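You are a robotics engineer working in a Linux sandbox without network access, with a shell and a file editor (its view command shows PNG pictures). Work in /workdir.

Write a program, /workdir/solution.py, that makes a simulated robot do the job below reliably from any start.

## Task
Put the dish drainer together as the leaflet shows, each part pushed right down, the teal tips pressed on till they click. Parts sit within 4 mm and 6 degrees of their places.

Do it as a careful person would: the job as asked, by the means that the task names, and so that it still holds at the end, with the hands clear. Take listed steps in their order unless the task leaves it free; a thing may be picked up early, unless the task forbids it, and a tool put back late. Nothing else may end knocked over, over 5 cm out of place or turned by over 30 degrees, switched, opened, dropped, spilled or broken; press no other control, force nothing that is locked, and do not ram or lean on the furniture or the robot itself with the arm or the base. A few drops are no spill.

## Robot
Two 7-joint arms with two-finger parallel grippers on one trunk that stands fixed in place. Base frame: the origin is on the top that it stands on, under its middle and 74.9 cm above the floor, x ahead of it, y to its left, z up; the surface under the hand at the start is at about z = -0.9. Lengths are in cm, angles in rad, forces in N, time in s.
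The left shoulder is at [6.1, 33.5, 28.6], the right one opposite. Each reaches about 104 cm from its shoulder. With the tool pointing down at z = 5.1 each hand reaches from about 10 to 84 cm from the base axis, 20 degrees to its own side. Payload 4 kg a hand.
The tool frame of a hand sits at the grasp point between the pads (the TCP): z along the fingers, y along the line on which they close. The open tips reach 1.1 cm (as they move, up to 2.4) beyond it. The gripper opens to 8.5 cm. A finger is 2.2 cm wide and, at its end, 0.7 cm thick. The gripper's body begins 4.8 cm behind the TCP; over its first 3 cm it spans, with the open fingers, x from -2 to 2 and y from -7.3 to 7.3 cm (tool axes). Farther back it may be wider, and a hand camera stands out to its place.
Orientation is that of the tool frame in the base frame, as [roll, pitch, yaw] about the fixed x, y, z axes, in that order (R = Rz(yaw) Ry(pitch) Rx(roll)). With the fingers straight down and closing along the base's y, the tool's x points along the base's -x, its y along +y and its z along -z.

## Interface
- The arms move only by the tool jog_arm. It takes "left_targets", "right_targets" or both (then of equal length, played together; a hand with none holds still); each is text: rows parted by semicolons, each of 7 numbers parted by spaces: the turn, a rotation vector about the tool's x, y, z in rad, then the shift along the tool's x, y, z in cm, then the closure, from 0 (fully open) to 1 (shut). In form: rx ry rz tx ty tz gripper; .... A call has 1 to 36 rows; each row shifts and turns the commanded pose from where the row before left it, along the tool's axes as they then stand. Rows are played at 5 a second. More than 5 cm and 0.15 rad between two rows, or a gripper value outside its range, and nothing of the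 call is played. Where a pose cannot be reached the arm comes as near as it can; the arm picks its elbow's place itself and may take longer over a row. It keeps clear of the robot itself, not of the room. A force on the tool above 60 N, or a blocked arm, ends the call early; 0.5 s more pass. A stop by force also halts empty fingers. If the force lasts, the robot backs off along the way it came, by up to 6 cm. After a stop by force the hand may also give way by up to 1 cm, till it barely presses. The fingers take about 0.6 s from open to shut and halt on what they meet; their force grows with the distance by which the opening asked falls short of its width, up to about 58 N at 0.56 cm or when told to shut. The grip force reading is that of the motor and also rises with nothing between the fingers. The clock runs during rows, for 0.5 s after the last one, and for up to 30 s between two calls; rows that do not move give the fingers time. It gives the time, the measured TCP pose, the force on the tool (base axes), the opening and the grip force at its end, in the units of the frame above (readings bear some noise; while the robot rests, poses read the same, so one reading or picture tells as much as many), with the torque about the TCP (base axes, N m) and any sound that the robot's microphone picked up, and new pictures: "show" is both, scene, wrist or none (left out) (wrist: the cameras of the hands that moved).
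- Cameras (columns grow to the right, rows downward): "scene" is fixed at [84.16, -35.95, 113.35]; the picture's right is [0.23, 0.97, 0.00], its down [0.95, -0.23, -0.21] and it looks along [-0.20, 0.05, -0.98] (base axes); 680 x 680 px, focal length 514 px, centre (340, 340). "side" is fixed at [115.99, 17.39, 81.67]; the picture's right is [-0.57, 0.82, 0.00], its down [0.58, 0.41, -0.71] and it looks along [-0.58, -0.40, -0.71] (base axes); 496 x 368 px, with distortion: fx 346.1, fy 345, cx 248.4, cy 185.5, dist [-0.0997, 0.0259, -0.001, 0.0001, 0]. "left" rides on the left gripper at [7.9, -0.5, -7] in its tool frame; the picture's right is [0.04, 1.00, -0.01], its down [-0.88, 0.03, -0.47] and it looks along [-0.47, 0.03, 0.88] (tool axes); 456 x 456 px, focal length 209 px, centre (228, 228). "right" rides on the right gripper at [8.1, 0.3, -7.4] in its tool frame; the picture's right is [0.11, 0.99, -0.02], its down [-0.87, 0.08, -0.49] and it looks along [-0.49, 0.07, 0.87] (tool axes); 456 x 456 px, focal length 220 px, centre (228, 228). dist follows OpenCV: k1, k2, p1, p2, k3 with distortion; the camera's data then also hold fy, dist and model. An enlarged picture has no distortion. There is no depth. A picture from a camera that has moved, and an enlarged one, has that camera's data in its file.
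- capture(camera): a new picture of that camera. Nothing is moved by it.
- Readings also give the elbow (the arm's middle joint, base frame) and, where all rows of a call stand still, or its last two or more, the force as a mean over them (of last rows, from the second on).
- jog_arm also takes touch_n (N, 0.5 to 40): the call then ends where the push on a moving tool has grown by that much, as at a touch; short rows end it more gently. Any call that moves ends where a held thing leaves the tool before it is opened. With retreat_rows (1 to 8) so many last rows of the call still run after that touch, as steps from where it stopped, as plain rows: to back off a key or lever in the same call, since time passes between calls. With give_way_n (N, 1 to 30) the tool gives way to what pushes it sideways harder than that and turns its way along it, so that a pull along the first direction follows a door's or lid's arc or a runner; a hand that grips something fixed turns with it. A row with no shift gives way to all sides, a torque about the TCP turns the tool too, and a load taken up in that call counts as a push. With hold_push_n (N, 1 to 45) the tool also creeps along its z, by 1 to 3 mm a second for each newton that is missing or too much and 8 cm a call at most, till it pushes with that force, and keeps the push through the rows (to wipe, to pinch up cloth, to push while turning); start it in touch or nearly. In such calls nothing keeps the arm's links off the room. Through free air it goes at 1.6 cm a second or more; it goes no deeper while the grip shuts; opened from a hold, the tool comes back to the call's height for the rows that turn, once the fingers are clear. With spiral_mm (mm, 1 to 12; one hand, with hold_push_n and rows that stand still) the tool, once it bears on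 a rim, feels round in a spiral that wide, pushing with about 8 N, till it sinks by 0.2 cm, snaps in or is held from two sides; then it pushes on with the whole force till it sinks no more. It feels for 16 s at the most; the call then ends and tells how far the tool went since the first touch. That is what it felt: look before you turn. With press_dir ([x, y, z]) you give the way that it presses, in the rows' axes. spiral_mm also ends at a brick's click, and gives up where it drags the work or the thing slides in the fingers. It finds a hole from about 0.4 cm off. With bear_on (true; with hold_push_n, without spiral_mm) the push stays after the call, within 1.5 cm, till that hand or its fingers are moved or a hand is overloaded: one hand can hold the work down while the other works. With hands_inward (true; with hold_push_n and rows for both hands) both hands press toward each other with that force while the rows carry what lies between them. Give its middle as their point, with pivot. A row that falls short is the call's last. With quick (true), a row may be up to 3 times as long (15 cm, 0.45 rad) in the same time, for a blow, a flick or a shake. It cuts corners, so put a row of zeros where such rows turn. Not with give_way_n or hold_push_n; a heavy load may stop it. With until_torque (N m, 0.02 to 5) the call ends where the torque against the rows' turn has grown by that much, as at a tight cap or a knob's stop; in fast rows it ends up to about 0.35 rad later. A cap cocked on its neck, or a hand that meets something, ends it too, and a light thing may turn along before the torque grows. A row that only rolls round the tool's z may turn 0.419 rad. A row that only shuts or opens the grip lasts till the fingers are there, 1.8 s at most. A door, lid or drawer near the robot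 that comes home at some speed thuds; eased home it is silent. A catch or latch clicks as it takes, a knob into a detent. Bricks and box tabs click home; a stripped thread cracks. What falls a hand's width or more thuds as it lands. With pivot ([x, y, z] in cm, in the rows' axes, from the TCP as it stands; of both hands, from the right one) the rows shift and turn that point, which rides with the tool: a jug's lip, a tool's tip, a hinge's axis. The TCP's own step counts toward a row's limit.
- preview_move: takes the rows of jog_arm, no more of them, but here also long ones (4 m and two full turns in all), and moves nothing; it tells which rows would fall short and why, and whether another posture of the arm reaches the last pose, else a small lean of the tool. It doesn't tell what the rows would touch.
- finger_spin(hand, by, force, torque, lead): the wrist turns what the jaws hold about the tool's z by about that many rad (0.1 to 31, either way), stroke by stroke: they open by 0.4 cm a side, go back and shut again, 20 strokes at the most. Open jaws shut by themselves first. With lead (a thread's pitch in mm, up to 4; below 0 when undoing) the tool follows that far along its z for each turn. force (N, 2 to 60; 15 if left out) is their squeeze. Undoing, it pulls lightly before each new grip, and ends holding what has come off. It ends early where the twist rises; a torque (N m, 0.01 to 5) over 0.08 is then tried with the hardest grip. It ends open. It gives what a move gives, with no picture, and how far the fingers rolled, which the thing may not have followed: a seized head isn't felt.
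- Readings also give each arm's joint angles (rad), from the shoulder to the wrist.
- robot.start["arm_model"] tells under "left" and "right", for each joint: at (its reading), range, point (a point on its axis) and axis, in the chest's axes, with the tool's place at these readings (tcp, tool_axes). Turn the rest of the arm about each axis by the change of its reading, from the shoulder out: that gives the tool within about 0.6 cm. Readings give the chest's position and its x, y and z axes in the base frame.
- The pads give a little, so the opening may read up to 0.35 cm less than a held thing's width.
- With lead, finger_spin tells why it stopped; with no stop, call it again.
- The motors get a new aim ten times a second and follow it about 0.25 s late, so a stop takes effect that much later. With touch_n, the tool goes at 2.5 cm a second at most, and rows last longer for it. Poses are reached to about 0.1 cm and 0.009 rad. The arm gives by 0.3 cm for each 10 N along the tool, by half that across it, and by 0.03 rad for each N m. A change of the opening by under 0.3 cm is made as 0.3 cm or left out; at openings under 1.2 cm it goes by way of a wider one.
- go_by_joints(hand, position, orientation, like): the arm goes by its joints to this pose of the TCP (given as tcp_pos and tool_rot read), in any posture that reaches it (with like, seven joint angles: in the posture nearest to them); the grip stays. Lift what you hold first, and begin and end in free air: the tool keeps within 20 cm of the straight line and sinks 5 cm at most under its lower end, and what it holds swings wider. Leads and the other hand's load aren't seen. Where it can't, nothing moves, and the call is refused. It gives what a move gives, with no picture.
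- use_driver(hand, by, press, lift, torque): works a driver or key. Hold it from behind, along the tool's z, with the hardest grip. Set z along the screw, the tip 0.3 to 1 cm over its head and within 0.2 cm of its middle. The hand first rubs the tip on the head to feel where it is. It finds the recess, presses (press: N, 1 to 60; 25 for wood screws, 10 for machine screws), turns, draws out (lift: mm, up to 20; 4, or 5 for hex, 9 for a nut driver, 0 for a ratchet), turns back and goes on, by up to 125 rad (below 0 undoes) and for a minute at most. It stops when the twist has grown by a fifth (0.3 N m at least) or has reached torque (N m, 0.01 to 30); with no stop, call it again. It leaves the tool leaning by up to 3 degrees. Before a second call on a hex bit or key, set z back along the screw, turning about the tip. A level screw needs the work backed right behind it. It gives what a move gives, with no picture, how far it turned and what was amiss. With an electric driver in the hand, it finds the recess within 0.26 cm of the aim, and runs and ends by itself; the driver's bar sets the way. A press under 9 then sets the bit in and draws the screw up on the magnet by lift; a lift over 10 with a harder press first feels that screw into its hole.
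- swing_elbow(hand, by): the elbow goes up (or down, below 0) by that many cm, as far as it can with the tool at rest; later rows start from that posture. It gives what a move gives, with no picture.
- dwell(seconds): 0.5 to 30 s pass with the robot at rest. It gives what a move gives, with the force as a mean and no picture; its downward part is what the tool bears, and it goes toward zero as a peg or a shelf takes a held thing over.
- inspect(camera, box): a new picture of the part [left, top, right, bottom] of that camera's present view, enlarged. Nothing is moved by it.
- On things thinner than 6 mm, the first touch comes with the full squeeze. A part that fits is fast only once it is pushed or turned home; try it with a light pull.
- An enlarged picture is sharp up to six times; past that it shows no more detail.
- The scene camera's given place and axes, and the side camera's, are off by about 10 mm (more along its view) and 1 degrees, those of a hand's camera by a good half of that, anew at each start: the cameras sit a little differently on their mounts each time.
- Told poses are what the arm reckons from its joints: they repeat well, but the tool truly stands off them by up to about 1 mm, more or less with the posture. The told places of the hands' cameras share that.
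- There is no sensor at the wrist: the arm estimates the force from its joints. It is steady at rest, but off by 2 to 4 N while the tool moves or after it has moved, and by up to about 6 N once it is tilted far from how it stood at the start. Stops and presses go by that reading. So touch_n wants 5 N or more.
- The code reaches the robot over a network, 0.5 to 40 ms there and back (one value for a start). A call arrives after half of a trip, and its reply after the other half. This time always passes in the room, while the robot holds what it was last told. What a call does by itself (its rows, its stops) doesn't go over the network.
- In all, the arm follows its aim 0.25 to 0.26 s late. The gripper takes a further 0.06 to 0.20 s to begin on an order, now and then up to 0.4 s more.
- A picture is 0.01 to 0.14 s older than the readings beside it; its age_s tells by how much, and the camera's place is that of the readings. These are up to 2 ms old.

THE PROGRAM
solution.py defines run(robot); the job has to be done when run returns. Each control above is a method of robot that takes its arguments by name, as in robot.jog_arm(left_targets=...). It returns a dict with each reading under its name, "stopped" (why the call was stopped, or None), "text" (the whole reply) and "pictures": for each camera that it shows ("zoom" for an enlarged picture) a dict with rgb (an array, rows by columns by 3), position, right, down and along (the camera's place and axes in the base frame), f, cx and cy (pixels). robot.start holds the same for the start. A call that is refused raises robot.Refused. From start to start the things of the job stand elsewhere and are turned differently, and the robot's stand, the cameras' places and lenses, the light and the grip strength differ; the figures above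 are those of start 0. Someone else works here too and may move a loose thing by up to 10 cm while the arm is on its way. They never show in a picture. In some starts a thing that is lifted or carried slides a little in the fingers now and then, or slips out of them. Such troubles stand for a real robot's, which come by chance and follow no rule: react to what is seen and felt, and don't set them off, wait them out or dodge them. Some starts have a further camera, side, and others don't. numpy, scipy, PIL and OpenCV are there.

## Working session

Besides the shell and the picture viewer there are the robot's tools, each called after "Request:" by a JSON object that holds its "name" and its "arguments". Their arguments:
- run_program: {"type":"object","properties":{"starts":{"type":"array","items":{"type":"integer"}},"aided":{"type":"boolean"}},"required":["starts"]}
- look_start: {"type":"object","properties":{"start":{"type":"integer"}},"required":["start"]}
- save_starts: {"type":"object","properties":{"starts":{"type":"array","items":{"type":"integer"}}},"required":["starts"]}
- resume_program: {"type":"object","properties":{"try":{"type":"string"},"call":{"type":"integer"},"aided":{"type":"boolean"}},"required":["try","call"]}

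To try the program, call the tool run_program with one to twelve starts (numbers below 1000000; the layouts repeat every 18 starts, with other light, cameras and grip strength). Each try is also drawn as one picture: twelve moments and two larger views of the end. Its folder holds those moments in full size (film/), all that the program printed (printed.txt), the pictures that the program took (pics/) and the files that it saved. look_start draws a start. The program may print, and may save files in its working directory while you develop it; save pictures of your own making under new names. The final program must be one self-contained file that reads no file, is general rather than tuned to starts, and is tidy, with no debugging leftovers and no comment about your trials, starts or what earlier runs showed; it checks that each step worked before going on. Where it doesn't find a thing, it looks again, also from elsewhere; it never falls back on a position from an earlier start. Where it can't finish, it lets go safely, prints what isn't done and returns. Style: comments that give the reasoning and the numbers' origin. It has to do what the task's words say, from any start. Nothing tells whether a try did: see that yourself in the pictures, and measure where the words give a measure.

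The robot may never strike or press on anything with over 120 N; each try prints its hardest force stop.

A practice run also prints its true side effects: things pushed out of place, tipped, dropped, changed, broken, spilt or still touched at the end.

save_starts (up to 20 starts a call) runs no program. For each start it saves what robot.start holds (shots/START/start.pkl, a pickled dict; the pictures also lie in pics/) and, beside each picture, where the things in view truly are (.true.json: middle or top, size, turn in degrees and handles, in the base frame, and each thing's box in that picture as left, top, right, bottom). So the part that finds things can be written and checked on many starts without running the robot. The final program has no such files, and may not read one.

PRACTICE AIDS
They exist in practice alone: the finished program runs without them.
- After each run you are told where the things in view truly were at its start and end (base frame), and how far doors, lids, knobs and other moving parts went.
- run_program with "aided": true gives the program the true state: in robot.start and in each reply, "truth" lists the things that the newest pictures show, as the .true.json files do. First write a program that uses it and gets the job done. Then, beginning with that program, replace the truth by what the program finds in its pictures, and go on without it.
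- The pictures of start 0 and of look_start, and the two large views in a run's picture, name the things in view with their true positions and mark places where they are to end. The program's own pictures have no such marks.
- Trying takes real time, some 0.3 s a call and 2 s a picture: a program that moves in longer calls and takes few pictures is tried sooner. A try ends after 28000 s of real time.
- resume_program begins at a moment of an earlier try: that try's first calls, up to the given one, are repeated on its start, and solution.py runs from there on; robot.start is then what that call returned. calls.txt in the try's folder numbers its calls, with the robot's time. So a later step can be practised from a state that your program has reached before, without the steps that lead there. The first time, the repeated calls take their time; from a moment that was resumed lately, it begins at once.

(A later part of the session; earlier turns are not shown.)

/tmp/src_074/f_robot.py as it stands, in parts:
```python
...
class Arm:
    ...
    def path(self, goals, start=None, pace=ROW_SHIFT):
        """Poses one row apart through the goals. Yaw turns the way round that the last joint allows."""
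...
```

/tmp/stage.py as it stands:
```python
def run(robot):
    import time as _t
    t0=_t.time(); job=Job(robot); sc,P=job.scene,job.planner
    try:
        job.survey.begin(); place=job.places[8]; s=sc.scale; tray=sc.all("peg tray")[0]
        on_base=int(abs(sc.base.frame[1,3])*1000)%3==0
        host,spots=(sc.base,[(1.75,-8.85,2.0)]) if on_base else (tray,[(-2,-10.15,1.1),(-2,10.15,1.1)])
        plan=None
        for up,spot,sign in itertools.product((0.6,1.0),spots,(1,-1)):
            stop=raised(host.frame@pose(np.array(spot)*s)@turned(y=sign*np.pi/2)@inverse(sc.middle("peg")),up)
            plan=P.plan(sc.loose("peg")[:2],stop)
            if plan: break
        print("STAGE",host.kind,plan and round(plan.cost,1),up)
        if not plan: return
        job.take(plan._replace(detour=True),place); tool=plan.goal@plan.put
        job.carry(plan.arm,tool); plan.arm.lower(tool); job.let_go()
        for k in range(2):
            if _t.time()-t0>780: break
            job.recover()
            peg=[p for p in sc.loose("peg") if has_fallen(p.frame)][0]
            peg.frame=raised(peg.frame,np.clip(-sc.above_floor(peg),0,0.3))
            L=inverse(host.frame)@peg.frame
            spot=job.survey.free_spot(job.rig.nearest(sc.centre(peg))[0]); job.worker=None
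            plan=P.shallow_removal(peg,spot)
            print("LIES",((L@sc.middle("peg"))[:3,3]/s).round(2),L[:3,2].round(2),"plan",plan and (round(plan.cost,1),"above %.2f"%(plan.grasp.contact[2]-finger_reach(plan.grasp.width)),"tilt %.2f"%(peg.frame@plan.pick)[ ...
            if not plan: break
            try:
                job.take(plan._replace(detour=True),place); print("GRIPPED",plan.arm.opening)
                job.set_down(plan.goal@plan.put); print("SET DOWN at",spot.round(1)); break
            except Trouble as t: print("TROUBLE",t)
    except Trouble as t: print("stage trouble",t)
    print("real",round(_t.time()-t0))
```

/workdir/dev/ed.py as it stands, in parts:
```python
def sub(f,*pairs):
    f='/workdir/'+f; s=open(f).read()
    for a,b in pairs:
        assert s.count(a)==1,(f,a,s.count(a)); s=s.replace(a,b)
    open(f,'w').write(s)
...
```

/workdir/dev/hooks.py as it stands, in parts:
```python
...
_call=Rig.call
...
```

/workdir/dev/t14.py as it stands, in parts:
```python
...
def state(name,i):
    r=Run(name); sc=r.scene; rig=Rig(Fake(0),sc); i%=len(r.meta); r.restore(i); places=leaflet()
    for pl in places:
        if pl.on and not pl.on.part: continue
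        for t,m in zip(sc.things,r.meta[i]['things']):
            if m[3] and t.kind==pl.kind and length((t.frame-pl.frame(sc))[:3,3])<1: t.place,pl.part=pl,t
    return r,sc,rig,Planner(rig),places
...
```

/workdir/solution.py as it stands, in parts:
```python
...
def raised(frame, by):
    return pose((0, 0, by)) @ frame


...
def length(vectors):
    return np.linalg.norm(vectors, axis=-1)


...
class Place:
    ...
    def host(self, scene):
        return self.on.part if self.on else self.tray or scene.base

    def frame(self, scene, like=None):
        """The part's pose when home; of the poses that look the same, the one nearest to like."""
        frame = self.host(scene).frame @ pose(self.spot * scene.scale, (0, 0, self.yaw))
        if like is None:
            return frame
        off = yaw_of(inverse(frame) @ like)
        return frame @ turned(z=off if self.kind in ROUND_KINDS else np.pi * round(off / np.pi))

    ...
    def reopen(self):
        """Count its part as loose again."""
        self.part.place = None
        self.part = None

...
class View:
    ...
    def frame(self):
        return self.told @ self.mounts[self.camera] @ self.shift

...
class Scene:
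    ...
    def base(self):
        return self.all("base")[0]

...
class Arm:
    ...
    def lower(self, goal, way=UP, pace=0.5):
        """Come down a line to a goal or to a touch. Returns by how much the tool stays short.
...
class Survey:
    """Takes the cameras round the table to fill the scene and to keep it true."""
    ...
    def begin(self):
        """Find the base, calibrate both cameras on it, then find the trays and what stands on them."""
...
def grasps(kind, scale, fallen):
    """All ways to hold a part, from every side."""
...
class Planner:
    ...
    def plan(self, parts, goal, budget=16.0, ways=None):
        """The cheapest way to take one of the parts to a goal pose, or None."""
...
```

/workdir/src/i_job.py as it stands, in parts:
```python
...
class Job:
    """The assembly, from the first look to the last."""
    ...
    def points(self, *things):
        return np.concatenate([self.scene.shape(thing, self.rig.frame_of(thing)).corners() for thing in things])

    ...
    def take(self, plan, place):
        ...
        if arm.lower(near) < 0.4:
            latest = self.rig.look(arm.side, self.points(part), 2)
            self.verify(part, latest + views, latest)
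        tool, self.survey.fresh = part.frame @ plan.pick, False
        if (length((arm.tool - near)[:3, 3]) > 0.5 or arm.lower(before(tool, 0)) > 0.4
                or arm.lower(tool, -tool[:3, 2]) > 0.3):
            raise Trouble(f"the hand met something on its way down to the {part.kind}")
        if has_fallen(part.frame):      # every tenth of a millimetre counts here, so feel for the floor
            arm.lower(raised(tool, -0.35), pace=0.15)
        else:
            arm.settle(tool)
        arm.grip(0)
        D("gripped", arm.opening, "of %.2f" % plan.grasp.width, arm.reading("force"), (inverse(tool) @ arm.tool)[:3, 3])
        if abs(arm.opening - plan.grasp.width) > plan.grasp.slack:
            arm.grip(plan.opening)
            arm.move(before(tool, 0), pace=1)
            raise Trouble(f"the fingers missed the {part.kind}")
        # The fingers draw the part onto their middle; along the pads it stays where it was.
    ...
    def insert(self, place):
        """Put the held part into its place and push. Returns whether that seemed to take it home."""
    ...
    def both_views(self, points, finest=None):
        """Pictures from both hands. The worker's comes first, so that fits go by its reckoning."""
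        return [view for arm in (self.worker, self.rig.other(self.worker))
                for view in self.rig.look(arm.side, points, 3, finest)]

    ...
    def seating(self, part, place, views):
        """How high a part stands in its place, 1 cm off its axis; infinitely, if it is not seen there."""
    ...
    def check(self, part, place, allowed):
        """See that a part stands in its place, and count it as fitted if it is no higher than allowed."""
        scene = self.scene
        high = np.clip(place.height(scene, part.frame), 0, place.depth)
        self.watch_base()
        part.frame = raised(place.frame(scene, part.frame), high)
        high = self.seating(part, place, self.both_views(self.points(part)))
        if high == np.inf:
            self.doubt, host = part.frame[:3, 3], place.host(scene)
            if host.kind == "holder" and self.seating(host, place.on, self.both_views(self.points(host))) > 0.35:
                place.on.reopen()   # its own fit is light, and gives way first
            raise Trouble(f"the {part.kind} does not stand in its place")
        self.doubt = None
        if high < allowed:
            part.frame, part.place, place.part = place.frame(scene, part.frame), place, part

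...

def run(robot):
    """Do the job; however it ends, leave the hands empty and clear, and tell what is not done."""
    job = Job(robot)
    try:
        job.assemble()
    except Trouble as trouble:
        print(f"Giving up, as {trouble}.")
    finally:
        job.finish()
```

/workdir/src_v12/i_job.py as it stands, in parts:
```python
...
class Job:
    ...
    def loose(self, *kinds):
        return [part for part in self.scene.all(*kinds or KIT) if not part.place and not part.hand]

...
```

View /tmp/ends.png

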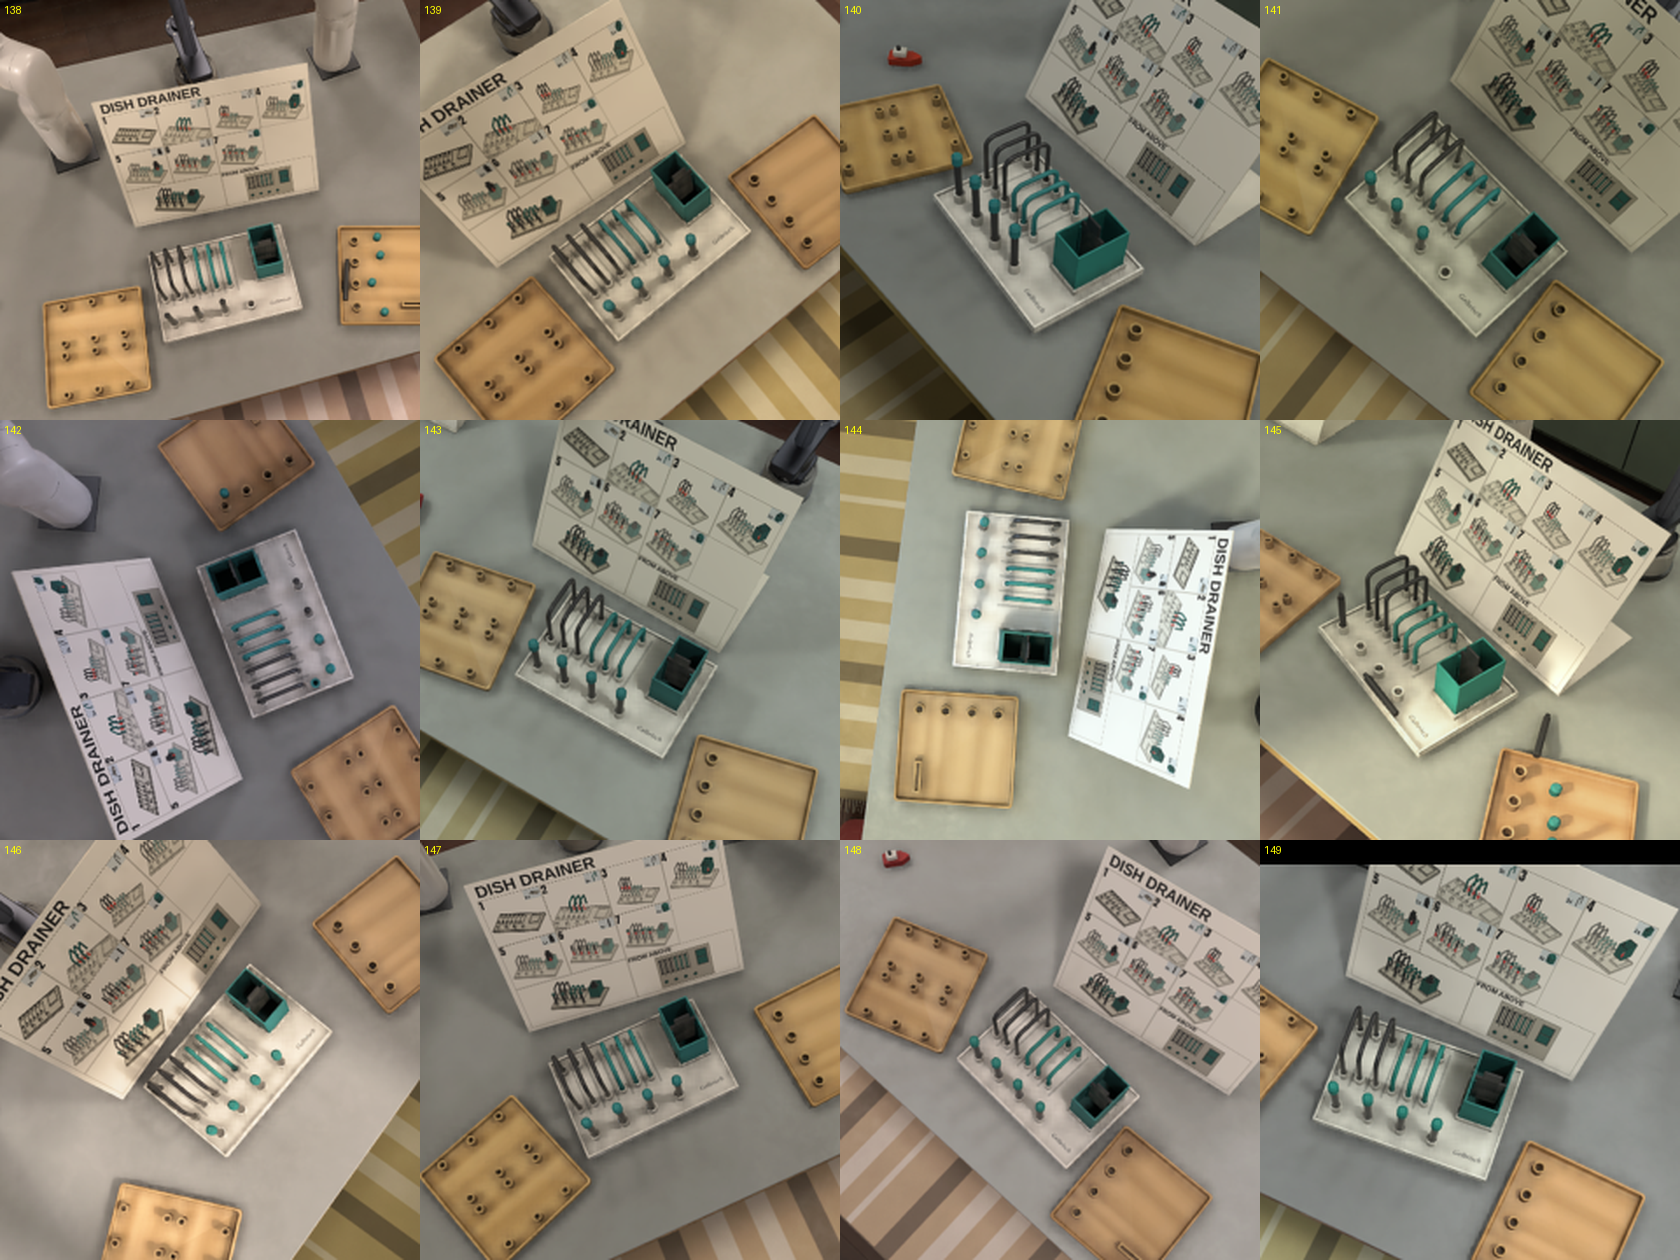

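```bash
cd /workdir; timeout 40 python3 - <<'E'
import glob,os,cv2,numpy as np
d='/workdir/runs/074_start141'
f=sorted(glob.glob(d+'/pics/*_zoom.png'),key=lambda f:int(os.path.basename(f).split('_')[0]))
C=[l.split() for l in open(d+'/calls.txt') if l[0].isdigit()]
ins=[i for i,c in enumerate(C) if c[3]=='inspect']
gaps=[k for k in range(1,len(ins)) if ins[k]-ins[k-1]>=11]
print(len(f),len(ins),[(k,C[ins[k]][1],ins[k]-ins[k-1]) for k in gaps[-6:]])
k=gaps[-1]; print([ (c[1],c[3][:3]) for c in C[ins[k-1]:ins[k]+1]])
ims=[]
for j in range(k-4,k+8):
    im=cv2.resize(cv2.imread(f[j]),(400,400),interpolation=cv2.INTER_AREA); cv2.putText(im,C[ins[j]][1],(3,14),0,.5,(0,255,255),1); ims.append(im)
cv2.imwrite('/tmp/m.png',np.vstack([np.hstack(ims[i:i+4]) for i in (0,4,8)]))
E
```

```text
1634 1634 [(276, '852.7', 22), (284, '885.1', 21), (297, '945.4', 19), (310, '998.3', 22), (318, '1046.5', 21), (330, '1109.3', 20)]
[('1081.9', 'ins'), ('1083.4', 'jog'), ('1084.5', 'jog'), ('1086.0', 'jog'), ('1087.6', 'jog'), ('1089.1', 'jog'), ('1090.6', 'jog'), ('1092.1', 'jog'), ('1093.6', 'jog'), ('1095.1', 'jog'), ('1096.7', 'jog'), ('1098.2', 'jog'), ('1099.7', 'jog'), ('1101.2', 'jog'), ('1102.7', 'jog'), ('1104.2', 'jog'), ('1105.8', 'jog'), ('1107.1', 'jog'), ('1107.8', 'jog'), ('1109.3', 'jog'), ('1109.3', 'ins')]
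```

View /tmp/m.png

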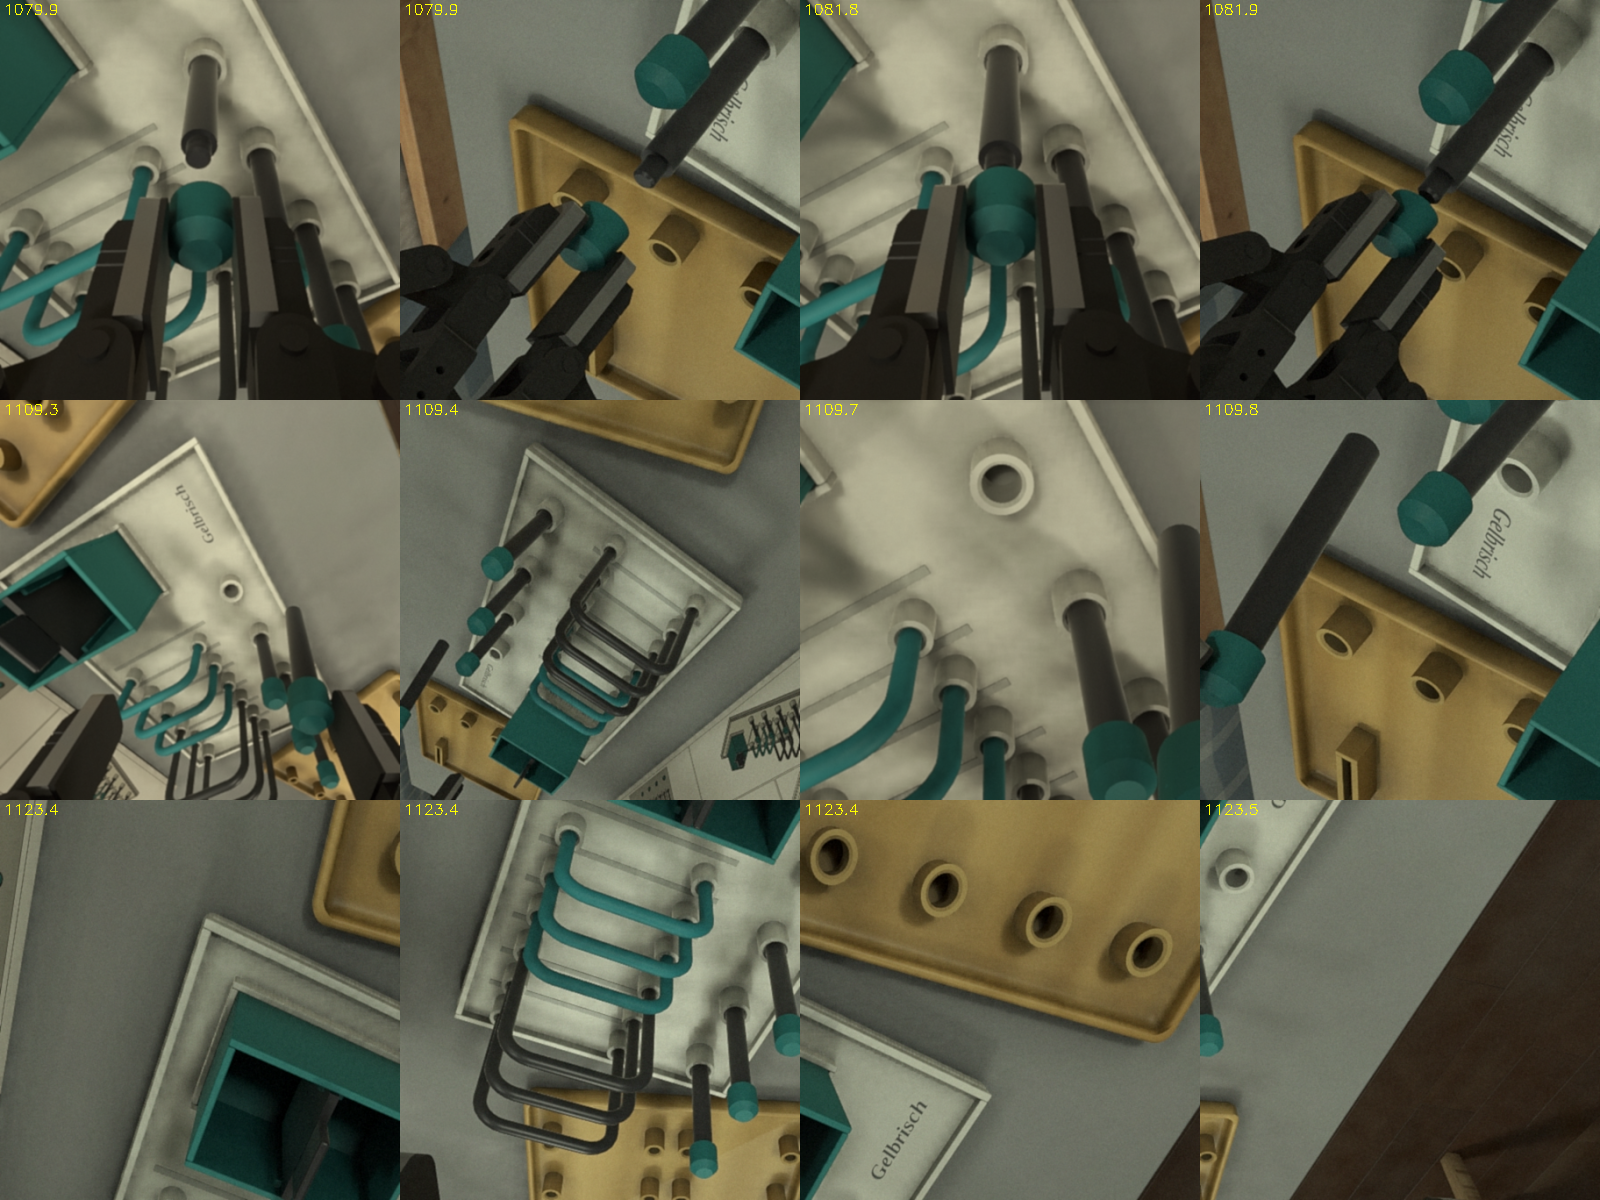

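```bash
cd /workdir; python3 - <<'E'
import sys; sys.path.insert(0,'dev')
from ed import sub
sub('src/i_job.py',
("""            if host.kind == "holder" and self.seating(host, place.on, self.both_views(self.points(host))) > 0.35:
                place.on.reopen()   # its own fit is light, and gives way first
""","""            limit = 0.35 if host.kind == "holder" else np.inf   # a tip may hide the top that tells a peg's height
            if place.on and self.seating(host, place.on, self.both_views(self.points(host))) >= limit:
                place.on.reopen()   # its own fit has given way
            elif place.on:
                host.frame = place.on.frame(scene, host.frame)
"""))
s=open('/tmp/stage.py').read()
s=s.replace("def run(robot):\n","_whole=run\ndef run(robot):\n    if 'truth' not in robot.start: return _whole(robot)\n")
s=s.replace("    try:\n        job.survey.begin()","""    _call=job.rig.call
    def guarded(*a,**k):
        if _t.time()-t0>900: raise TimeoutError
        return _call(*a,**k)
    job.rig.call=guarded
    try:
        job.survey.begin()""")
s=s.replace("on_base=int(abs(sc.base.frame[1,3])*1000)%3==0","on_base=True").replace("product((0.6,1.0),","product((1.0,),")
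s=s.replace('P.plan(sc.loose("peg")[:2],stop)','P.plan(sc.loose("peg"),stop,12,grasps("peg",s,True))').replace("range(2)","range(1)")
s=s.replace('except Trouble as t: print("stage trouble",t)','except (Trouble,TimeoutError,IndexError) as t: print("stage trouble",repr(t))')
open('/tmp/stage.py','w').write(s)
E
bash dev/build.sh final; python3 dev/lint.py | head -5; cp solution.py /tmp/final_077.py
cd dev; cat > t141.py <<'E'
from t14 import *
name=sys.argv[1]; r=Run(name); L=open(r.d+'/dev.txt').read().split('\n')
for k,l in enumerate([l for l in L if 'CHECK' in l and ' tip ' in l][-2:]):
    call=int(l.split('#')[1].split()[0]); i=max(i for i,m in enumerate(r.meta) if m['call']<=call)
    r,sc,rig,P,places=state(name,i); j=Job.__new__(Job); j.scene,j.rig,j.survey=sc,rig,Survey(rig)
    views=r.views(call-1,call); j.watch_base=lambda:None; j.both_views=lambda p:views
    pl=next(p for p in places if not p.part); tip=min(sc.loose('tip'),key=lambda t:length((t.frame-pl.frame(sc))[:3,3]))
    real=j.seating; j.seating=lambda part,place,v: np.inf if part is tip else real(part,place,v)
    try: j.check(tip,pl,.2)
    except Trouble as t: print(name,'peg kept:',pl.on.part is not None)
E
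(timeout 25 python3 t141.py 070_start131 > /tmp/a.txt 2>&1 &) ; timeout 25 python3 t141.py 070_start133 > /tmp/b.txt 2>&1; sleep 1; cat /tmp/a.txt /tmp/b.txt | cut -c1-120
cd ..; cat /tmp/stage.py >> solution.py; python3 -c "import ast;ast.parse(open('solution.py').read())"
```

```text
Traceback (most recent call last):
  File "/workdir/dev/t141.py", line 7, in <module>
    pl=next(p for p in places if not p.part); tip=min(sc.loose('tip'),key=lambda t:length((t.frame-pl.frame(sc))[:3,3]))
StopIteration
Traceback (most recent call last):
  File "/workdir/dev/t141.py", line 7, in <module>
    pl=next(p for p in places if not p.part); tip=min(sc.loose('tip'),key=lambda t:length((t.frame-pl.frame(sc))[:3,3]))
StopIteration
```

```bash
cd /workdir/dev; sed -i 's/\[-2:\]/[:2]/' t141.py; (timeout 20 python3 t141.py 070_start131 > /tmp/a.txt 2>&1 &) ; timeout 20 python3 t141.py 070_start133 > /tmp/b.txt 2>&1; sleep 1; cat /tmp/a.txt /tmp/b.txt | cut -c1-120
```

```text
  CHECK 1.00 0 [0.032 0.013 0.052] tilt 0.014 peg base [45.992 -3.829 -0.91 ]
070_start131 peg kept: True
  CHECK 1.00 0 [-0.084  0.015  0.025] tilt 0.021 peg base [45.963 -3.842 -0.822]
070_start131 peg kept: True
  CHECK 1.00 0 [-0.034 -0.027  0.02 ] tilt 0.011 peg base [ 40.111 -18.27   -0.596]
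070_start133 peg kept: True
  CHECK 1.00 0 [-0.114  0.022  0.022] tilt 0.008 peg base [ 40.152 -18.339  -0.583]
070_start133 peg kept: True
```

Request:
{"name": "run_program", "arguments": {"starts": [139,143,145,149], "aided": true}}

```text
start 139: the program ran to its end; ended at 278 s after 180 calls; force stops 0; side effects: none; picture: runs/077_start139/film.png
truly, at the start (base frame, cm): drainer base middle [52.3, -9.9, 0.8], turned 89.0 degrees; tall black hoop middle [48.8, -40.1, 5.1], turned 7.0 degrees; tall black hoop middle [59.8, -41.2, 5.1], turned 0.0 degrees; tall black hoop middle [60.3, -31.8, 5.1], turned 86.0 degrees; low teal hoop middle [58.8, -47.6, 3.3], turned -97.0 degrees; low teal hoop middle [47.7, -46.1, 3.3], turned -120.0 degrees; low teal hoop middle [48.6, -33.7, 3.3], turned 92.0 degrees; black peg middle [70.7, 13.3, 4.5], turned -76.0 degrees; black peg middle [65.8, 11.9, 4.5], turned 31.0 degrees; black peg middle [60.7, 14.0, 4.5], turned -33.0 degrees; black peg middle [55.0, 14.0, 4.5], turned 17.0 degrees; cutlery holder middle [57.9, 25.3, 4.1], turned -100.0 degrees; black divider middle [71.3, 24.6, 5.2], turned 87.0 degrees; teal tip middle [69.0, 16.5, 0.6], turned 170.0 degrees; teal tip middle [65.8, 15.5, 0.6], turned 107.0 degrees; teal tip middle [62.1, 18.5, 0.6], turned 76.0 degrees
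truly, at the end (base frame, cm): drainer base middle [52.3, -9.9, 0.8], turned 89.0 degrees; tall black hoop middle [48.8, -40.1, 5.1], turned 7.0 degrees; tall black hoop middle [59.8, -41.2, 5.1], turned 0.0 degrees; tall black hoop middle [60.3, -31.8, 5.1], turned 86.0 degrees; low teal hoop middle [58.8, -47.6, 3.3], turned -97.0 degrees; low teal hoop middle [47.7, -46.1, 3.3], turned -120.0 degrees; low teal hoop middle [48.6, -33.7, 3.3], turned 92.0 degrees; black peg middle [70.7, 13.3, 4.5], turned -76.0 degrees; black peg middle [65.8, 11.9, 4.5], turned 31.0 degrees; black peg middle [60.7, 14.0, 4.5], turned -33.0 degrees; black peg middle [61.4, -8.0, 1.2], turned -1.0 degrees; cutlery holder middle [57.9, 25.3, 4.1], turned -100.0 degrees; black divider middle [71.5, 24.6, 5.2], turned 87.0 degrees; teal tip middle [69.0, 16.5, 0.6], turned 170.0 degrees; teal tip middle [65.8, 15.5, 0.6], turned 107.0 degrees; teal tip middle [62.1, 18.5, 0.6], turned 76.0 degrees
STAGE base 5.4 1.0
LIES [ 1.97 -8.22  2.  ] [ 1. -0. -0.] plan (np.float64(0.9), 'above 0.00', 'tilt -0.09')
TROUBLE the fingers missed the peg
real 469

start 143: the program ran to its end; ended at 269 s after 178 calls; force stops 0; side effects: none; picture: runs/077_start143/film.png
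truly, at the start (base frame, cm): drainer base middle [53.6, -4.6, 1.2], turned 94.0 degrees; tall black hoop middle [69.0, -39.5, 5.4], turned -54.0 degrees; tall black hoop middle [55.9, -37.9, 5.4], turned 141.0 degrees; tall black hoop middle [54.7, -32.2, 5.4], turned 151.0 degrees; low teal hoop middle [58.9, -42.4, 3.6], turned -81.0 degrees; low teal hoop middle [65.0, -34.4, 3.6], turned -43.0 degrees; low teal hoop middle [65.5, -29.2, 3.6], turned -79.0 degrees; black peg middle [70.2, 22.0, 4.9], turned 157.0 degrees; black peg middle [67.5, 23.7, 4.9], turned 29.0 degrees; black peg middle [62.8, 19.9, 4.9], turned 42.0 degrees; black peg middle [55.2, 18.0, 4.9], turned -11.0 degrees; cutlery holder middle [57.0, 32.7, 4.4], turned -75.0 degrees; black divider middle [68.4, 35.1, 5.5], turned 107.0 degrees; teal tip middle [70.4, 29.6, 1.0], turned 10.0 degrees; teal tip middle [63.6, 25.8, 1.0], turned 115.0 degrees; teal tip middle [59.2, 26.7, 1.0], turned 97.0 degrees
truly, at the end (base frame, cm): drainer base middle [53.6, -4.6, 1.2], turned 94.0 degrees; tall black hoop middle [69.0, -39.5, 5.4], turned -54.0 degrees; tall black hoop middle [55.9, -37.9, 5.4], turned 141.0 degrees; tall black hoop middle [54.7, -32.2, 5.4], turned 151.0 degrees; low teal hoop middle [58.9, -42.4, 3.6], turned -81.0 degrees; low teal hoop middle [65.0, -34.4, 3.6], turned -43.0 degrees; low teal hoop middle [65.5, -29.2, 3.6], turned -79.0 degrees; black peg middle [70.2, 22.0, 4.9], turned 157.0 degrees; black peg middle [67.5, 23.7, 4.9], turned 29.0 degrees; black peg middle [62.8, 19.9, 4.9], turned 42.0 degrees; black peg middle [62.3, -2.5, 1.6], turned 6.0 degrees; cutlery holder middle [57.0, 32.7, 4.4], turned -75.0 degrees; black divider middle [68.4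, 35.1, 5.5], turned 107.0 degrees; teal tip middle [70.4, 29.6, 1.0], turned 10.0 degrees; teal tip middle [63.6, 25.8, 1.0], turned 115.0 degrees; teal tip middle [59.2, 26.7, 1.0], turned 97.0 degrees
STAGE base 5.4 1.0
LIES [ 1.57 -8.56  3.  ] [1.   0.03 0.  ] plan (np.float64(0.6), 'above 0.00', 'tilt -0.00')
TROUBLE the fingers missed the peg
real 431

start 145: the program ran to its end; ended at 312 s after 190 calls; force stops 0; side effects: none; picture: runs/077_start145/film.png
truly, at the start (base frame, cm): drainer base middle [49.9, -9.2, 0.7], turned 84.0 degrees; tall black hoop middle [54.6, -39.3, 4.9], turned -125.0 degrees; tall black hoop middle [65.3, -39.1, 4.9], turned 68.0 degrees; tall black hoop middle [56.3, -34.5, 4.9], turned 74.0 degrees; low teal hoop middle [68.8, -44.8, 3.1], turned -123.0 degrees; low teal hoop middle [57.5, -46.2, 3.1], turned -112.0 degrees; low teal hoop middle [65.9, -33.7, 3.1], turned -96.0 degrees; black peg middle [62.2, 26.1, 4.3], turned 38.0 degrees; black peg middle [59.1, 24.2, 4.3], turned 67.0 degrees; black peg middle [55.7, 21.4, 4.3], turned 22.0 degrees; black peg middle [51.6, 18.9, 4.3], turned -37.0 degrees; cutlery holder middle [48.4, 30.1, 3.9], turned -58.0 degrees; black divider middle [56.9, 34.9, 4.9], turned 124.0 degrees; teal tip middle [60.3, 30.9, 0.5], turned -141.0 degrees; teal tip middle [56.2, 27.2, 0.5], turned -85.0 degrees; teal tip middle [53.7, 25.2, 0.5], turned 19.0 degrees
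truly, at the end (base frame, cm): drainer base middle [50.0, -9.2, 0.7], turned 84.0 degrees; tall black hoop middle [54.6, -39.3, 4.9], turned -125.0 degrees; tall black hoop middle [65.3, -39.1, 4.9], turned 68.0 degrees; tall black hoop middle [56.3, -34.5, 4.9], turned 74.0 degrees; low teal hoop middle [68.8, -44.8, 3.1], turned -123.0 degrees; low teal hoop middle [57.5, -46.2, 3.1], turned -112.0 degrees; low teal hoop middle [65.9, -33.7, 3.1], turned -96.0 degrees; black peg middle [62.2, 26.1, 4.3], turned 38.0 degrees; black peg middle [59.1, 24.2, 4.3], turned 67.0 degrees; black peg middle [55.7, 21.4, 4.3], turned 22.0 degrees; black peg middle [34.2, -55.0, -0.3], turned -6.0 degrees; cutlery holder middle [48.4, 30.1, 3.9], turned -58.0 degrees; black divider middle [56.8, 34.8, 4.9], turned 124.0 degrees; teal tip middle [60.3, 30.9, 0.5], turned -141.0 degrees; teal tip middle [56.2, 27.2, 0.5], turned -85.0 degrees; teal tip middle [53.7, 25.2, 0.5], turned 19.0 degrees
STAGE base 5.3 1.0
LIES [ 1.8  -8.93  2.  ] [1. 0. 0.] plan (np.float64(1.2), 'above 0.00', 'tilt -0.17')
GRIPPED 1.15
SET DOWN at [ 34.  -55.2  -0.8]
real 520

start 149: the program ran to its end; ended at 278 s after 184 calls; force stops 0; side effects: none; picture: runs/077_start149/film.png
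truly, at the start (base frame, cm): drainer base middle [46.0, -3.8, 0.7], turned 94.0 degrees; tall black hoop middle [46.9, -35.3, 4.9], turned 56.0 degrees; tall black hoop middle [54.9, -43.0, 4.9], turned -133.0 degrees; tall black hoop middle [58.2, -31.1, 4.9], turned 30.0 degrees; low teal hoop middle [55.4, -40.2, 3.1], turned -128.0 degrees; low teal hoop middle [43.3, -39.5, 3.1], turned 57.0 degrees; low teal hoop middle [46.7, -27.4, 3.1], turned -104.0 degrees; black peg middle [62.9, 19.1, 4.3], turned 67.0 degrees; black peg middle [57.5, 17.5, 4.3], turned -89.0 degrees; black peg middle [52.2, 18.1, 4.3], turned 49.0 degrees; black peg middle [48.3, 16.9, 4.3], turned -173.0 degrees; cutlery holder middle [53.5, 32.3, 3.9], turned -94.0 degrees; black divider middle [63.8, 30.5, 4.9], turned 88.0 degrees; teal tip middle [62.9, 23.2, 0.6], turned -172.0 degrees; teal tip middle [59.2, 21.5, 0.6], turned 156.0 degrees; teal tip middle [54.9, 21.7, 0.6], turned 61.0 degrees
truly, at the end (base frame, cm): drainer base middle [46.0, -3.8, 0.7], turned 94.0 degrees; tall black hoop middle [46.9, -35.3, 4.9], turned 56.0 degrees; tall black hoop middle [54.9, -43.0, 4.9], turned -133.0 degrees; tall black hoop middle [58.2, -31.1, 4.9], turned 30.0 degrees; low teal hoop middle [55.4, -40.2, 3.1], turned -128.0 degrees; low teal hoop middle [43.3, -39.5, 3.1], turned 57.0 degrees; low teal hoop middle [46.7, -27.4, 3.1], turned -104.0 degrees; black peg middle [62.9, 19.1, 4.3], turned 67.0 degrees; black peg middle [57.5, 17.5, 4.3], turned -89.0 degrees; black peg middle [52.2, 18.1, 4.3], turned 49.0 degrees; black peg middle [54.0, -1.5, 1.1], turned -174.0 degrees; cutlery holder middle [53.5, 32.3, 3.9], turned -94.0 degrees; black divider middle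 [63.8, 30.5, 4.9], turned 88.0 degrees; teal tip middle [62.9, 23.2, 0.6], turned -172.0 degrees; teal tip middle [59.2, 21.5, 0.6], turned 156.0 degrees; teal tip middle [54.9, 21.7, 0.6], turned 61.0 degrees
STAGE base 5.4 1.0
LIES [ 1.63 -8.58  3.12] [1.   0.02 0.  ] plan (np.float64(0.6), 'above 0.00', 'tilt -0.00')
TROUBLE the fingers missed the peg
real 454
```

```bash
cd /workdir; cp /tmp/final_077.py solution.py; python3 dev/lint.py | head -5; grep -c "STAGE\|truth\|^\s*D(" solution.py
```

```text
0
```

Request:
{"name": "save_starts", "arguments": {"starts": [139]}}

```text
shots/139: start.pkl, pics/000_scene.true.json, pics/000_right.true.json, pics/000_left.true.json, pics/000_side.true.json
```

```bash
cd /workdir; python3 - <<'E'
import sys; sys.path.insert(0,'dev')
from ed import sub
sub('src/i_job.py',
("""            arm.lower(raised(tool, -0.35), pace=0.15)
""","""            # A peg that lies beside the sockets can pass for one that rests on them, over a centimetre higher.
            arm.lower(raised(tool, -1.4 if part.kind == "peg" and plan.detour else -0.35), pace=0.15)
"""))
s=open('/tmp/stage.py').read().replace("range(1)","range(2)").replace("t0>900","t0>780").replace("if _t.time()-t0>780: break","if _t.time()-t0>600: break")
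open('/tmp/stage.py','w').write(s)
E
bash dev/build.sh final; python3 dev/lint.py | head -5; cp solution.py /tmp/final_078.py; cat /tmp/stage.py >> solution.py; python3 -c "import ast;ast.parse(open('solution.py').read())"; grep -n "t0>" /tmp/stage.py
```

```text
9:        if _t.time()-t0>780: raise TimeoutError
26:            if _t.time()-t0>600: break
```

Request:
{"name": "run_program", "arguments": {"starts": [139,143,145,149], "aided": true}}

```text
start 139: the program ran to its end; ended at 374 s after 237 calls; force stops 0; side effects: none; picture: runs/079_start139/film.png
truly, at the start (base frame, cm): drainer base middle [52.3, -9.9, 0.8], turned 89.0 degrees; tall black hoop middle [48.8, -40.1, 5.1], turned 7.0 degrees; tall black hoop middle [59.8, -41.2, 5.1], turned 0.0 degrees; tall black hoop middle [60.3, -31.8, 5.1], turned 86.0 degrees; low teal hoop middle [58.8, -47.6, 3.3], turned -97.0 degrees; low teal hoop middle [47.7, -46.1, 3.3], turned -120.0 degrees; low teal hoop middle [48.6, -33.7, 3.3], turned 92.0 degrees; black peg middle [70.7, 13.3, 4.5], turned -76.0 degrees; black peg middle [65.8, 11.9, 4.5], turned 31.0 degrees; black peg middle [60.7, 14.0, 4.5], turned -33.0 degrees; black peg middle [55.0, 14.0, 4.5], turned 17.0 degrees; cutlery holder middle [57.9, 25.3, 4.1], turned -100.0 degrees; black divider middle [71.3, 24.6, 5.2], turned 87.0 degrees; teal tip middle [69.0, 16.5, 0.6], turned 170.0 degrees; teal tip middle [65.8, 15.5, 0.6], turned 107.0 degrees; teal tip middle [62.1, 18.5, 0.6], turned 76.0 degrees
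truly, at the end (base frame, cm): drainer base middle [52.3, -9.9, 0.8], turned 89.0 degrees; tall black hoop middle [48.8, -40.1, 5.1], turned 7.0 degrees; tall black hoop middle [59.8, -41.2, 5.1], turned 0.0 degrees; tall black hoop middle [60.3, -31.8, 5.1], turned 86.0 degrees; low teal hoop middle [58.8, -47.6, 3.3], turned -97.0 degrees; low teal hoop middle [47.7, -46.1, 3.3], turned -120.0 degrees; low teal hoop middle [48.6, -33.7, 3.3], turned 92.0 degrees; black peg middle [70.7, 13.3, 4.5], turned -76.0 degrees; black peg middle [65.8, 11.9, 4.5], turned 31.0 degrees; black peg middle [60.7, 14.0, 4.5], turned -33.0 degrees; black peg middle [38.9, -57.8, -0.2], turned -1.0 degrees; cutlery holder middle [57.9, 25.3, 4.1], turned -100.0 degrees; black divider middle [71.5, 24.6, 5.2], turned 87.0 degrees; teal tip middle [69.0, 16.5, 0.6], turned 170.0 degrees; teal tip middle [65.8, 15.5, 0.6], turned 108.0 degrees; teal tip middle [62.1, 18.5, 0.6], turned 76.0 degrees
STAGE base 5.4 1.0
LIES [ 2.06 -8.23  2.  ] [ 1. -0. -0.] plan (np.float64(0.9), 'above 0.00', 'tilt -0.09')
GRIPPED 1.08
TROUBLE the right arm stopped in row 3 (right hand): the held thing left the tool; the commanded pose is now the measured one
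LIES [ 2.2  -8.96  2.  ] [ 1.   -0.01 -0.  ] plan (np.float64(1.1), 'above 0.00', 'tilt -0.17')
GRIPPED 1.2
SET DOWN at [ 30.1 -57.9  -0.8]
real 560

start 143: the program ran to its end; ended at 310 s after 190 calls; force stops 0; side effects: none; picture: runs/079_start143/film.png
truly, at the start (base frame, cm): drainer base middle [53.6, -4.6, 1.2], turned 94.0 degrees; tall black hoop middle [69.0, -39.5, 5.4], turned -54.0 degrees; tall black hoop middle [55.9, -37.9, 5.4], turned 141.0 degrees; tall black hoop middle [54.7, -32.2, 5.4], turned 151.0 degrees; low teal hoop middle [58.9, -42.4, 3.6], turned -81.0 degrees; low teal hoop middle [65.0, -34.4, 3.6], turned -43.0 degrees; low teal hoop middle [65.5, -29.2, 3.6], turned -79.0 degrees; black peg middle [70.2, 22.0, 4.9], turned 157.0 degrees; black peg middle [67.5, 23.7, 4.9], turned 29.0 degrees; black peg middle [62.8, 19.9, 4.9], turned 42.0 degrees; black peg middle [55.2, 18.0, 4.9], turned -11.0 degrees; cutlery holder middle [57.0, 32.7, 4.4], turned -75.0 degrees; black divider middle [68.4, 35.1, 5.5], turned 107.0 degrees; teal tip middle [70.4, 29.6, 1.0], turned 10.0 degrees; teal tip middle [63.6, 25.8, 1.0], turned 115.0 degrees; teal tip middle [59.2, 26.7, 1.0], turned 97.0 degrees
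truly, at the end (base frame, cm): drainer base middle [53.6, -4.7, 1.2], turned 94.0 degrees; tall black hoop middle [69.0, -39.5, 5.4], turned -54.0 degrees; tall black hoop middle [55.9, -37.9, 5.4], turned 141.0 degrees; tall black hoop middle [54.7, -32.2, 5.4], turned 151.0 degrees; low teal hoop middle [58.9, -42.4, 3.6], turned -81.0 degrees; low teal hoop middle [65.0, -34.4, 3.6], turned -43.0 degrees; low teal hoop middle [65.5, -29.2, 3.6], turned -79.0 degrees; black peg middle [70.2, 22.0, 4.9], turned 157.0 degrees; black peg middle [67.5, 23.7, 4.9], turned 29.0 degrees; black peg middle [62.7, 19.9, 4.9], turned 42.0 degrees; black peg middle [39.4, -46.7, 0.2], turned 1.0 degrees; cutlery holder middle [57.0, 32.7, 4.4], turned -75.0 degrees; black divider middle [68.4, 35.1, 5.5], turned 107.0 degrees; teal tip middle [70.4, 29.6, 1.0], turned 10.0 degrees; teal tip middle [63.5, 25.8, 1.0], turned 115.0 degrees; teal tip middle [59.2, 26.7, 1.0], turned 97.0 degrees
STAGE base 5.4 1.0
LIES [ 1.7  -8.29  2.  ] [ 1.   -0.03  0.  ] plan (np.float64(1.0), 'above 0.00', 'tilt 0.09')
GRIPPED 1.19
SET DOWN at [ 39.6 -46.7  -0.5]
real 479

start 145: the program ran to its end; ended at 314 s after 191 calls; force stops 0; side effects: none; picture: runs/079_start145/film.png
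truly, at the start (base frame, cm): drainer base middle [49.9, -9.2, 0.7], turned 84.0 degrees; tall black hoop middle [54.6, -39.3, 4.9], turned -125.0 degrees; tall black hoop middle [65.3, -39.1, 4.9], turned 68.0 degrees; tall black hoop middle [56.3, -34.5, 4.9], turned 74.0 degrees; low teal hoop middle [68.8, -44.8, 3.1], turned -123.0 degrees; low teal hoop middle [57.5, -46.2, 3.1], turned -112.0 degrees; low teal hoop middle [65.9, -33.7, 3.1], turned -96.0 degrees; black peg middle [62.2, 26.1, 4.3], turned 38.0 degrees; black peg middle [59.1, 24.2, 4.3], turned 67.0 degrees; black peg middle [55.7, 21.4, 4.3], turned 22.0 degrees; black peg middle [51.6, 18.9, 4.3], turned -37.0 degrees; cutlery holder middle [48.4, 30.1, 3.9], turned -58.0 degrees; black divider middle [56.9, 34.9, 4.9], turned 124.0 degrees; teal tip middle [60.3, 30.9, 0.5], turned -141.0 degrees; teal tip middle [56.2, 27.2, 0.5], turned -85.0 degrees; teal tip middle [53.7, 25.2, 0.5], turned 19.0 degrees
truly, at the end (base frame, cm): drainer base middle [49.9, -9.2, 0.7], turned 84.0 degrees; tall black hoop middle [54.6, -39.3, 4.9], turned -125.0 degrees; tall black hoop middle [65.3, -39.1, 4.9], turned 68.0 degrees; tall black hoop middle [56.3, -34.5, 4.9], turned 74.0 degrees; low teal hoop middle [68.8, -44.8, 3.1], turned -123.0 degrees; low teal hoop middle [57.5, -46.2, 3.1], turned -112.0 degrees; low teal hoop middle [65.9, -33.7, 3.1], turned -96.0 degrees; black peg middle [62.2, 26.1, 4.3], turned 38.0 degrees; black peg middle [59.1, 24.2, 4.3], turned 67.0 degrees; black peg middle [55.7, 21.4, 4.3], turned 22.0 degrees; black peg middle [33.9, -54.9, -0.3], turned -5.0 degrees; cutlery holder middle [48.4, 30.1, 3.9], turned -58.0 degrees; black divider middle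 [56.9, 34.9, 4.9], turned 124.0 degrees; teal tip middle [60.3, 30.9, 0.5], turned -141.0 degrees; teal tip middle [56.2, 27.2, 0.5], turned -85.0 degrees; teal tip middle [53.7, 25.2, 0.5], turned 19.0 degrees
STAGE base 5.3 1.0
LIES [ 1.98 -8.92  2.  ] [ 1. -0. -0.] plan (np.float64(1.2), 'above 0.00', 'tilt -0.17')
GRIPPED 1.15
SET DOWN at [ 34.  -55.2  -0.8]
real 497

start 149: the program ran to its end; ended at 384 s after 236 calls; force stops 0; side effects: none; picture: runs/079_start149/film.png
truly, at the start (base frame, cm): drainer base middle [46.0, -3.8, 0.7], turned 94.0 degrees; tall black hoop middle [46.9, -35.3, 4.9], turned 56.0 degrees; tall black hoop middle [54.9, -43.0, 4.9], turned -133.0 degrees; tall black hoop middle [58.2, -31.1, 4.9], turned 30.0 degrees; low teal hoop middle [55.4, -40.2, 3.1], turned -128.0 degrees; low teal hoop middle [43.3, -39.5, 3.1], turned 57.0 degrees; low teal hoop middle [46.7, -27.4, 3.1], turned -104.0 degrees; black peg middle [62.9, 19.1, 4.3], turned 67.0 degrees; black peg middle [57.5, 17.5, 4.3], turned -89.0 degrees; black peg middle [52.2, 18.1, 4.3], turned 49.0 degrees; black peg middle [48.3, 16.9, 4.3], turned -173.0 degrees; cutlery holder middle [53.5, 32.3, 3.9], turned -94.0 degrees; black divider middle [63.8, 30.5, 4.9], turned 88.0 degrees; teal tip middle [62.9, 23.2, 0.6], turned -172.0 degrees; teal tip middle [59.2, 21.5, 0.6], turned 156.0 degrees; teal tip middle [54.9, 21.7, 0.6], turned 61.0 degrees
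truly, at the end (base frame, cm): drainer base middle [45.5, -3.9, 0.7], turned 95.0 degrees; tall black hoop middle [46.9, -35.3, 4.9], turned 56.0 degrees; tall black hoop middle [54.9, -43.0, 4.9], turned -133.0 degrees; tall black hoop middle [58.2, -31.1, 4.9], turned 30.0 degrees; low teal hoop middle [55.4, -40.2, 3.1], turned -128.0 degrees; low teal hoop middle [43.3, -39.5, 3.1], turned 57.0 degrees; low teal hoop middle [46.7, -27.4, 3.1], turned -104.0 degrees; black peg middle [62.9, 19.1, 4.3], turned 67.0 degrees; black peg middle [57.5, 17.5, 4.3], turned -89.0 degrees; black peg middle [52.2, 18.1, 4.3], turned 49.0 degrees; black peg middle [30.1, -52.0, -0.2], turned -174.0 degrees; cutlery holder middle [53.5, 32.3, 3.9], turned -94.0 degrees; black divider middle [63.8, 30.5, 4.9], turned 88.0 degrees; teal tip middle [62.9, 23.2, 0.6], turned -172.0 degrees; teal tip middle [59.2, 21.5, 0.6], turned 156.0 degrees; teal tip middle [54.9, 21.7, 0.6], turned 61.0 degrees
STAGE base 5.4 1.0
LIES [ 1.5  -8.63  3.06] [1.   0.01 0.  ] plan (np.float64(0.6), 'above 0.00', 'tilt -0.00')
TROUBLE the fingers missed the peg
LIES [ 1.56 -8.97  2.  ] [1. 0. 0.] plan (np.float64(1.3), 'above 0.00', 'tilt -0.17')
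GRIPPED 1.16
SET DOWN at [ 30.  -52.   -0.8]
real 582
```

```bash
cd /workdir; cp /tmp/final_078.py solution.py; python3 dev/lint.py | head -5; echo "leftovers: $(grep -c 'STAGE\|truth\|^\s*D(\|open(' solution.py)"; python3 -c "import solution; print('imports,', callable(solution.run))"; diff /tmp/final_074.py solution.py | cut -c1-140
```

```text
leftovers: 4
imports, True
1929c1929
<     def removal(self, part, spot):
---
>     def removal(self, part, spot, ways=None):
1932c1932,1945
<         return next(filter(None, (self.plan([part], stop) for stop in stops)), None)
---
>         return next(filter(None, (self.plan([part], stop, ways=ways) for stop in stops)), None)
> 
>     def shallow_removal(self, peg, spot):
>         """A removal that pinches a peg above its middle, since it lies along a rim that keeps a finger up.
> 
>         At 2.5 mm above, its flanks slope by 25 degrees, on which the rubber still grips.
>         """
>         scale, width, ways = self.scene.scale, 1.2 * self.scene.scale, []
>         for level, yaw, lean, above in itertools.product(np.arange(1.2, 7.7, 0.2), np.radians([0, 5, 10]),
>                                                          (-np.pi / 2, np.pi / 2), (0, 0.12, 0.25)):
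>             contact = np.array([0, 0, finger_reach(width) + above])
>             tool = pointing_down((0, 0, level * scale), yaw, lean) @ pose(-contact)
>             ways.append(Grasp(20 * above + 0.4 * abs(level - 4.4), tool, contact, width))   # 4.4 is where it balances
>         return self.removal(peg, spot, ways)
2209a2223
>         cornered = {"tip": [self.planner.rough_removal], "peg": [self.planner.shallow_removal]}
2211c2225
<             for remove in [self.planner.removal] + [self.planner.rough_removal] * (part.kind == "tip"):
---
>             for remove in [self.planner.removal] + cornered.get(part.kind, []):
2245c2259,2260
<             arm.lower(raised(tool, -0.35), pace=0.15)
---
>             # A peg that lies beside the sockets can pass for one that rests on them, over a centimetre higher.
>             arm.lower(raised(tool, -1.4 if part.kind == "peg" and plan.detour else -0.35), pace=0.15)
2486,2487c2501,2505
<             if host.kind == "holder" and self.seating(host, place.on, self.both_views(self.points(host))) > 0.35:
<                 place.on.reopen()   # its own fit is light, and gives way first
---
>             limit = 0.35 if host.kind == "holder" else np.inf   # a tip may hide the top that tells a peg's height
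>             if place.on and self.seating(host, place.on, self.both_views(self.points(host))) >= limit:
>                 place.on.reopen()   # its own fit has given way
>             elif place.on:
>                 host.frame = place.on.frame(scene, host.frame)
```

```bash
cd /workdir; grep -n 'STAGE\|truth\|^\s*D(\|open(' solution.py | cut -c1-110; cmp solution.py /tmp/final_078.py && echo "clean build in place"; grep -c '^def run' solution.py; tail -10 solution.py
```

```text
383:    def reopen(self):
2086:                    place.on.reopen()
2135:                place.reopen()
2503:                place.on.reopen()   # its own fit has given way
clean build in place
1

def run(robot):
    """Do the job; however it ends, leave the hands empty and clear, and tell what is not done."""
    job = Job(robot)
    try:
        job.assemble()
    except Trouble as trouble:
        print(f"Giving up, as {trouble}.")
    finally:
        job.finish()
```

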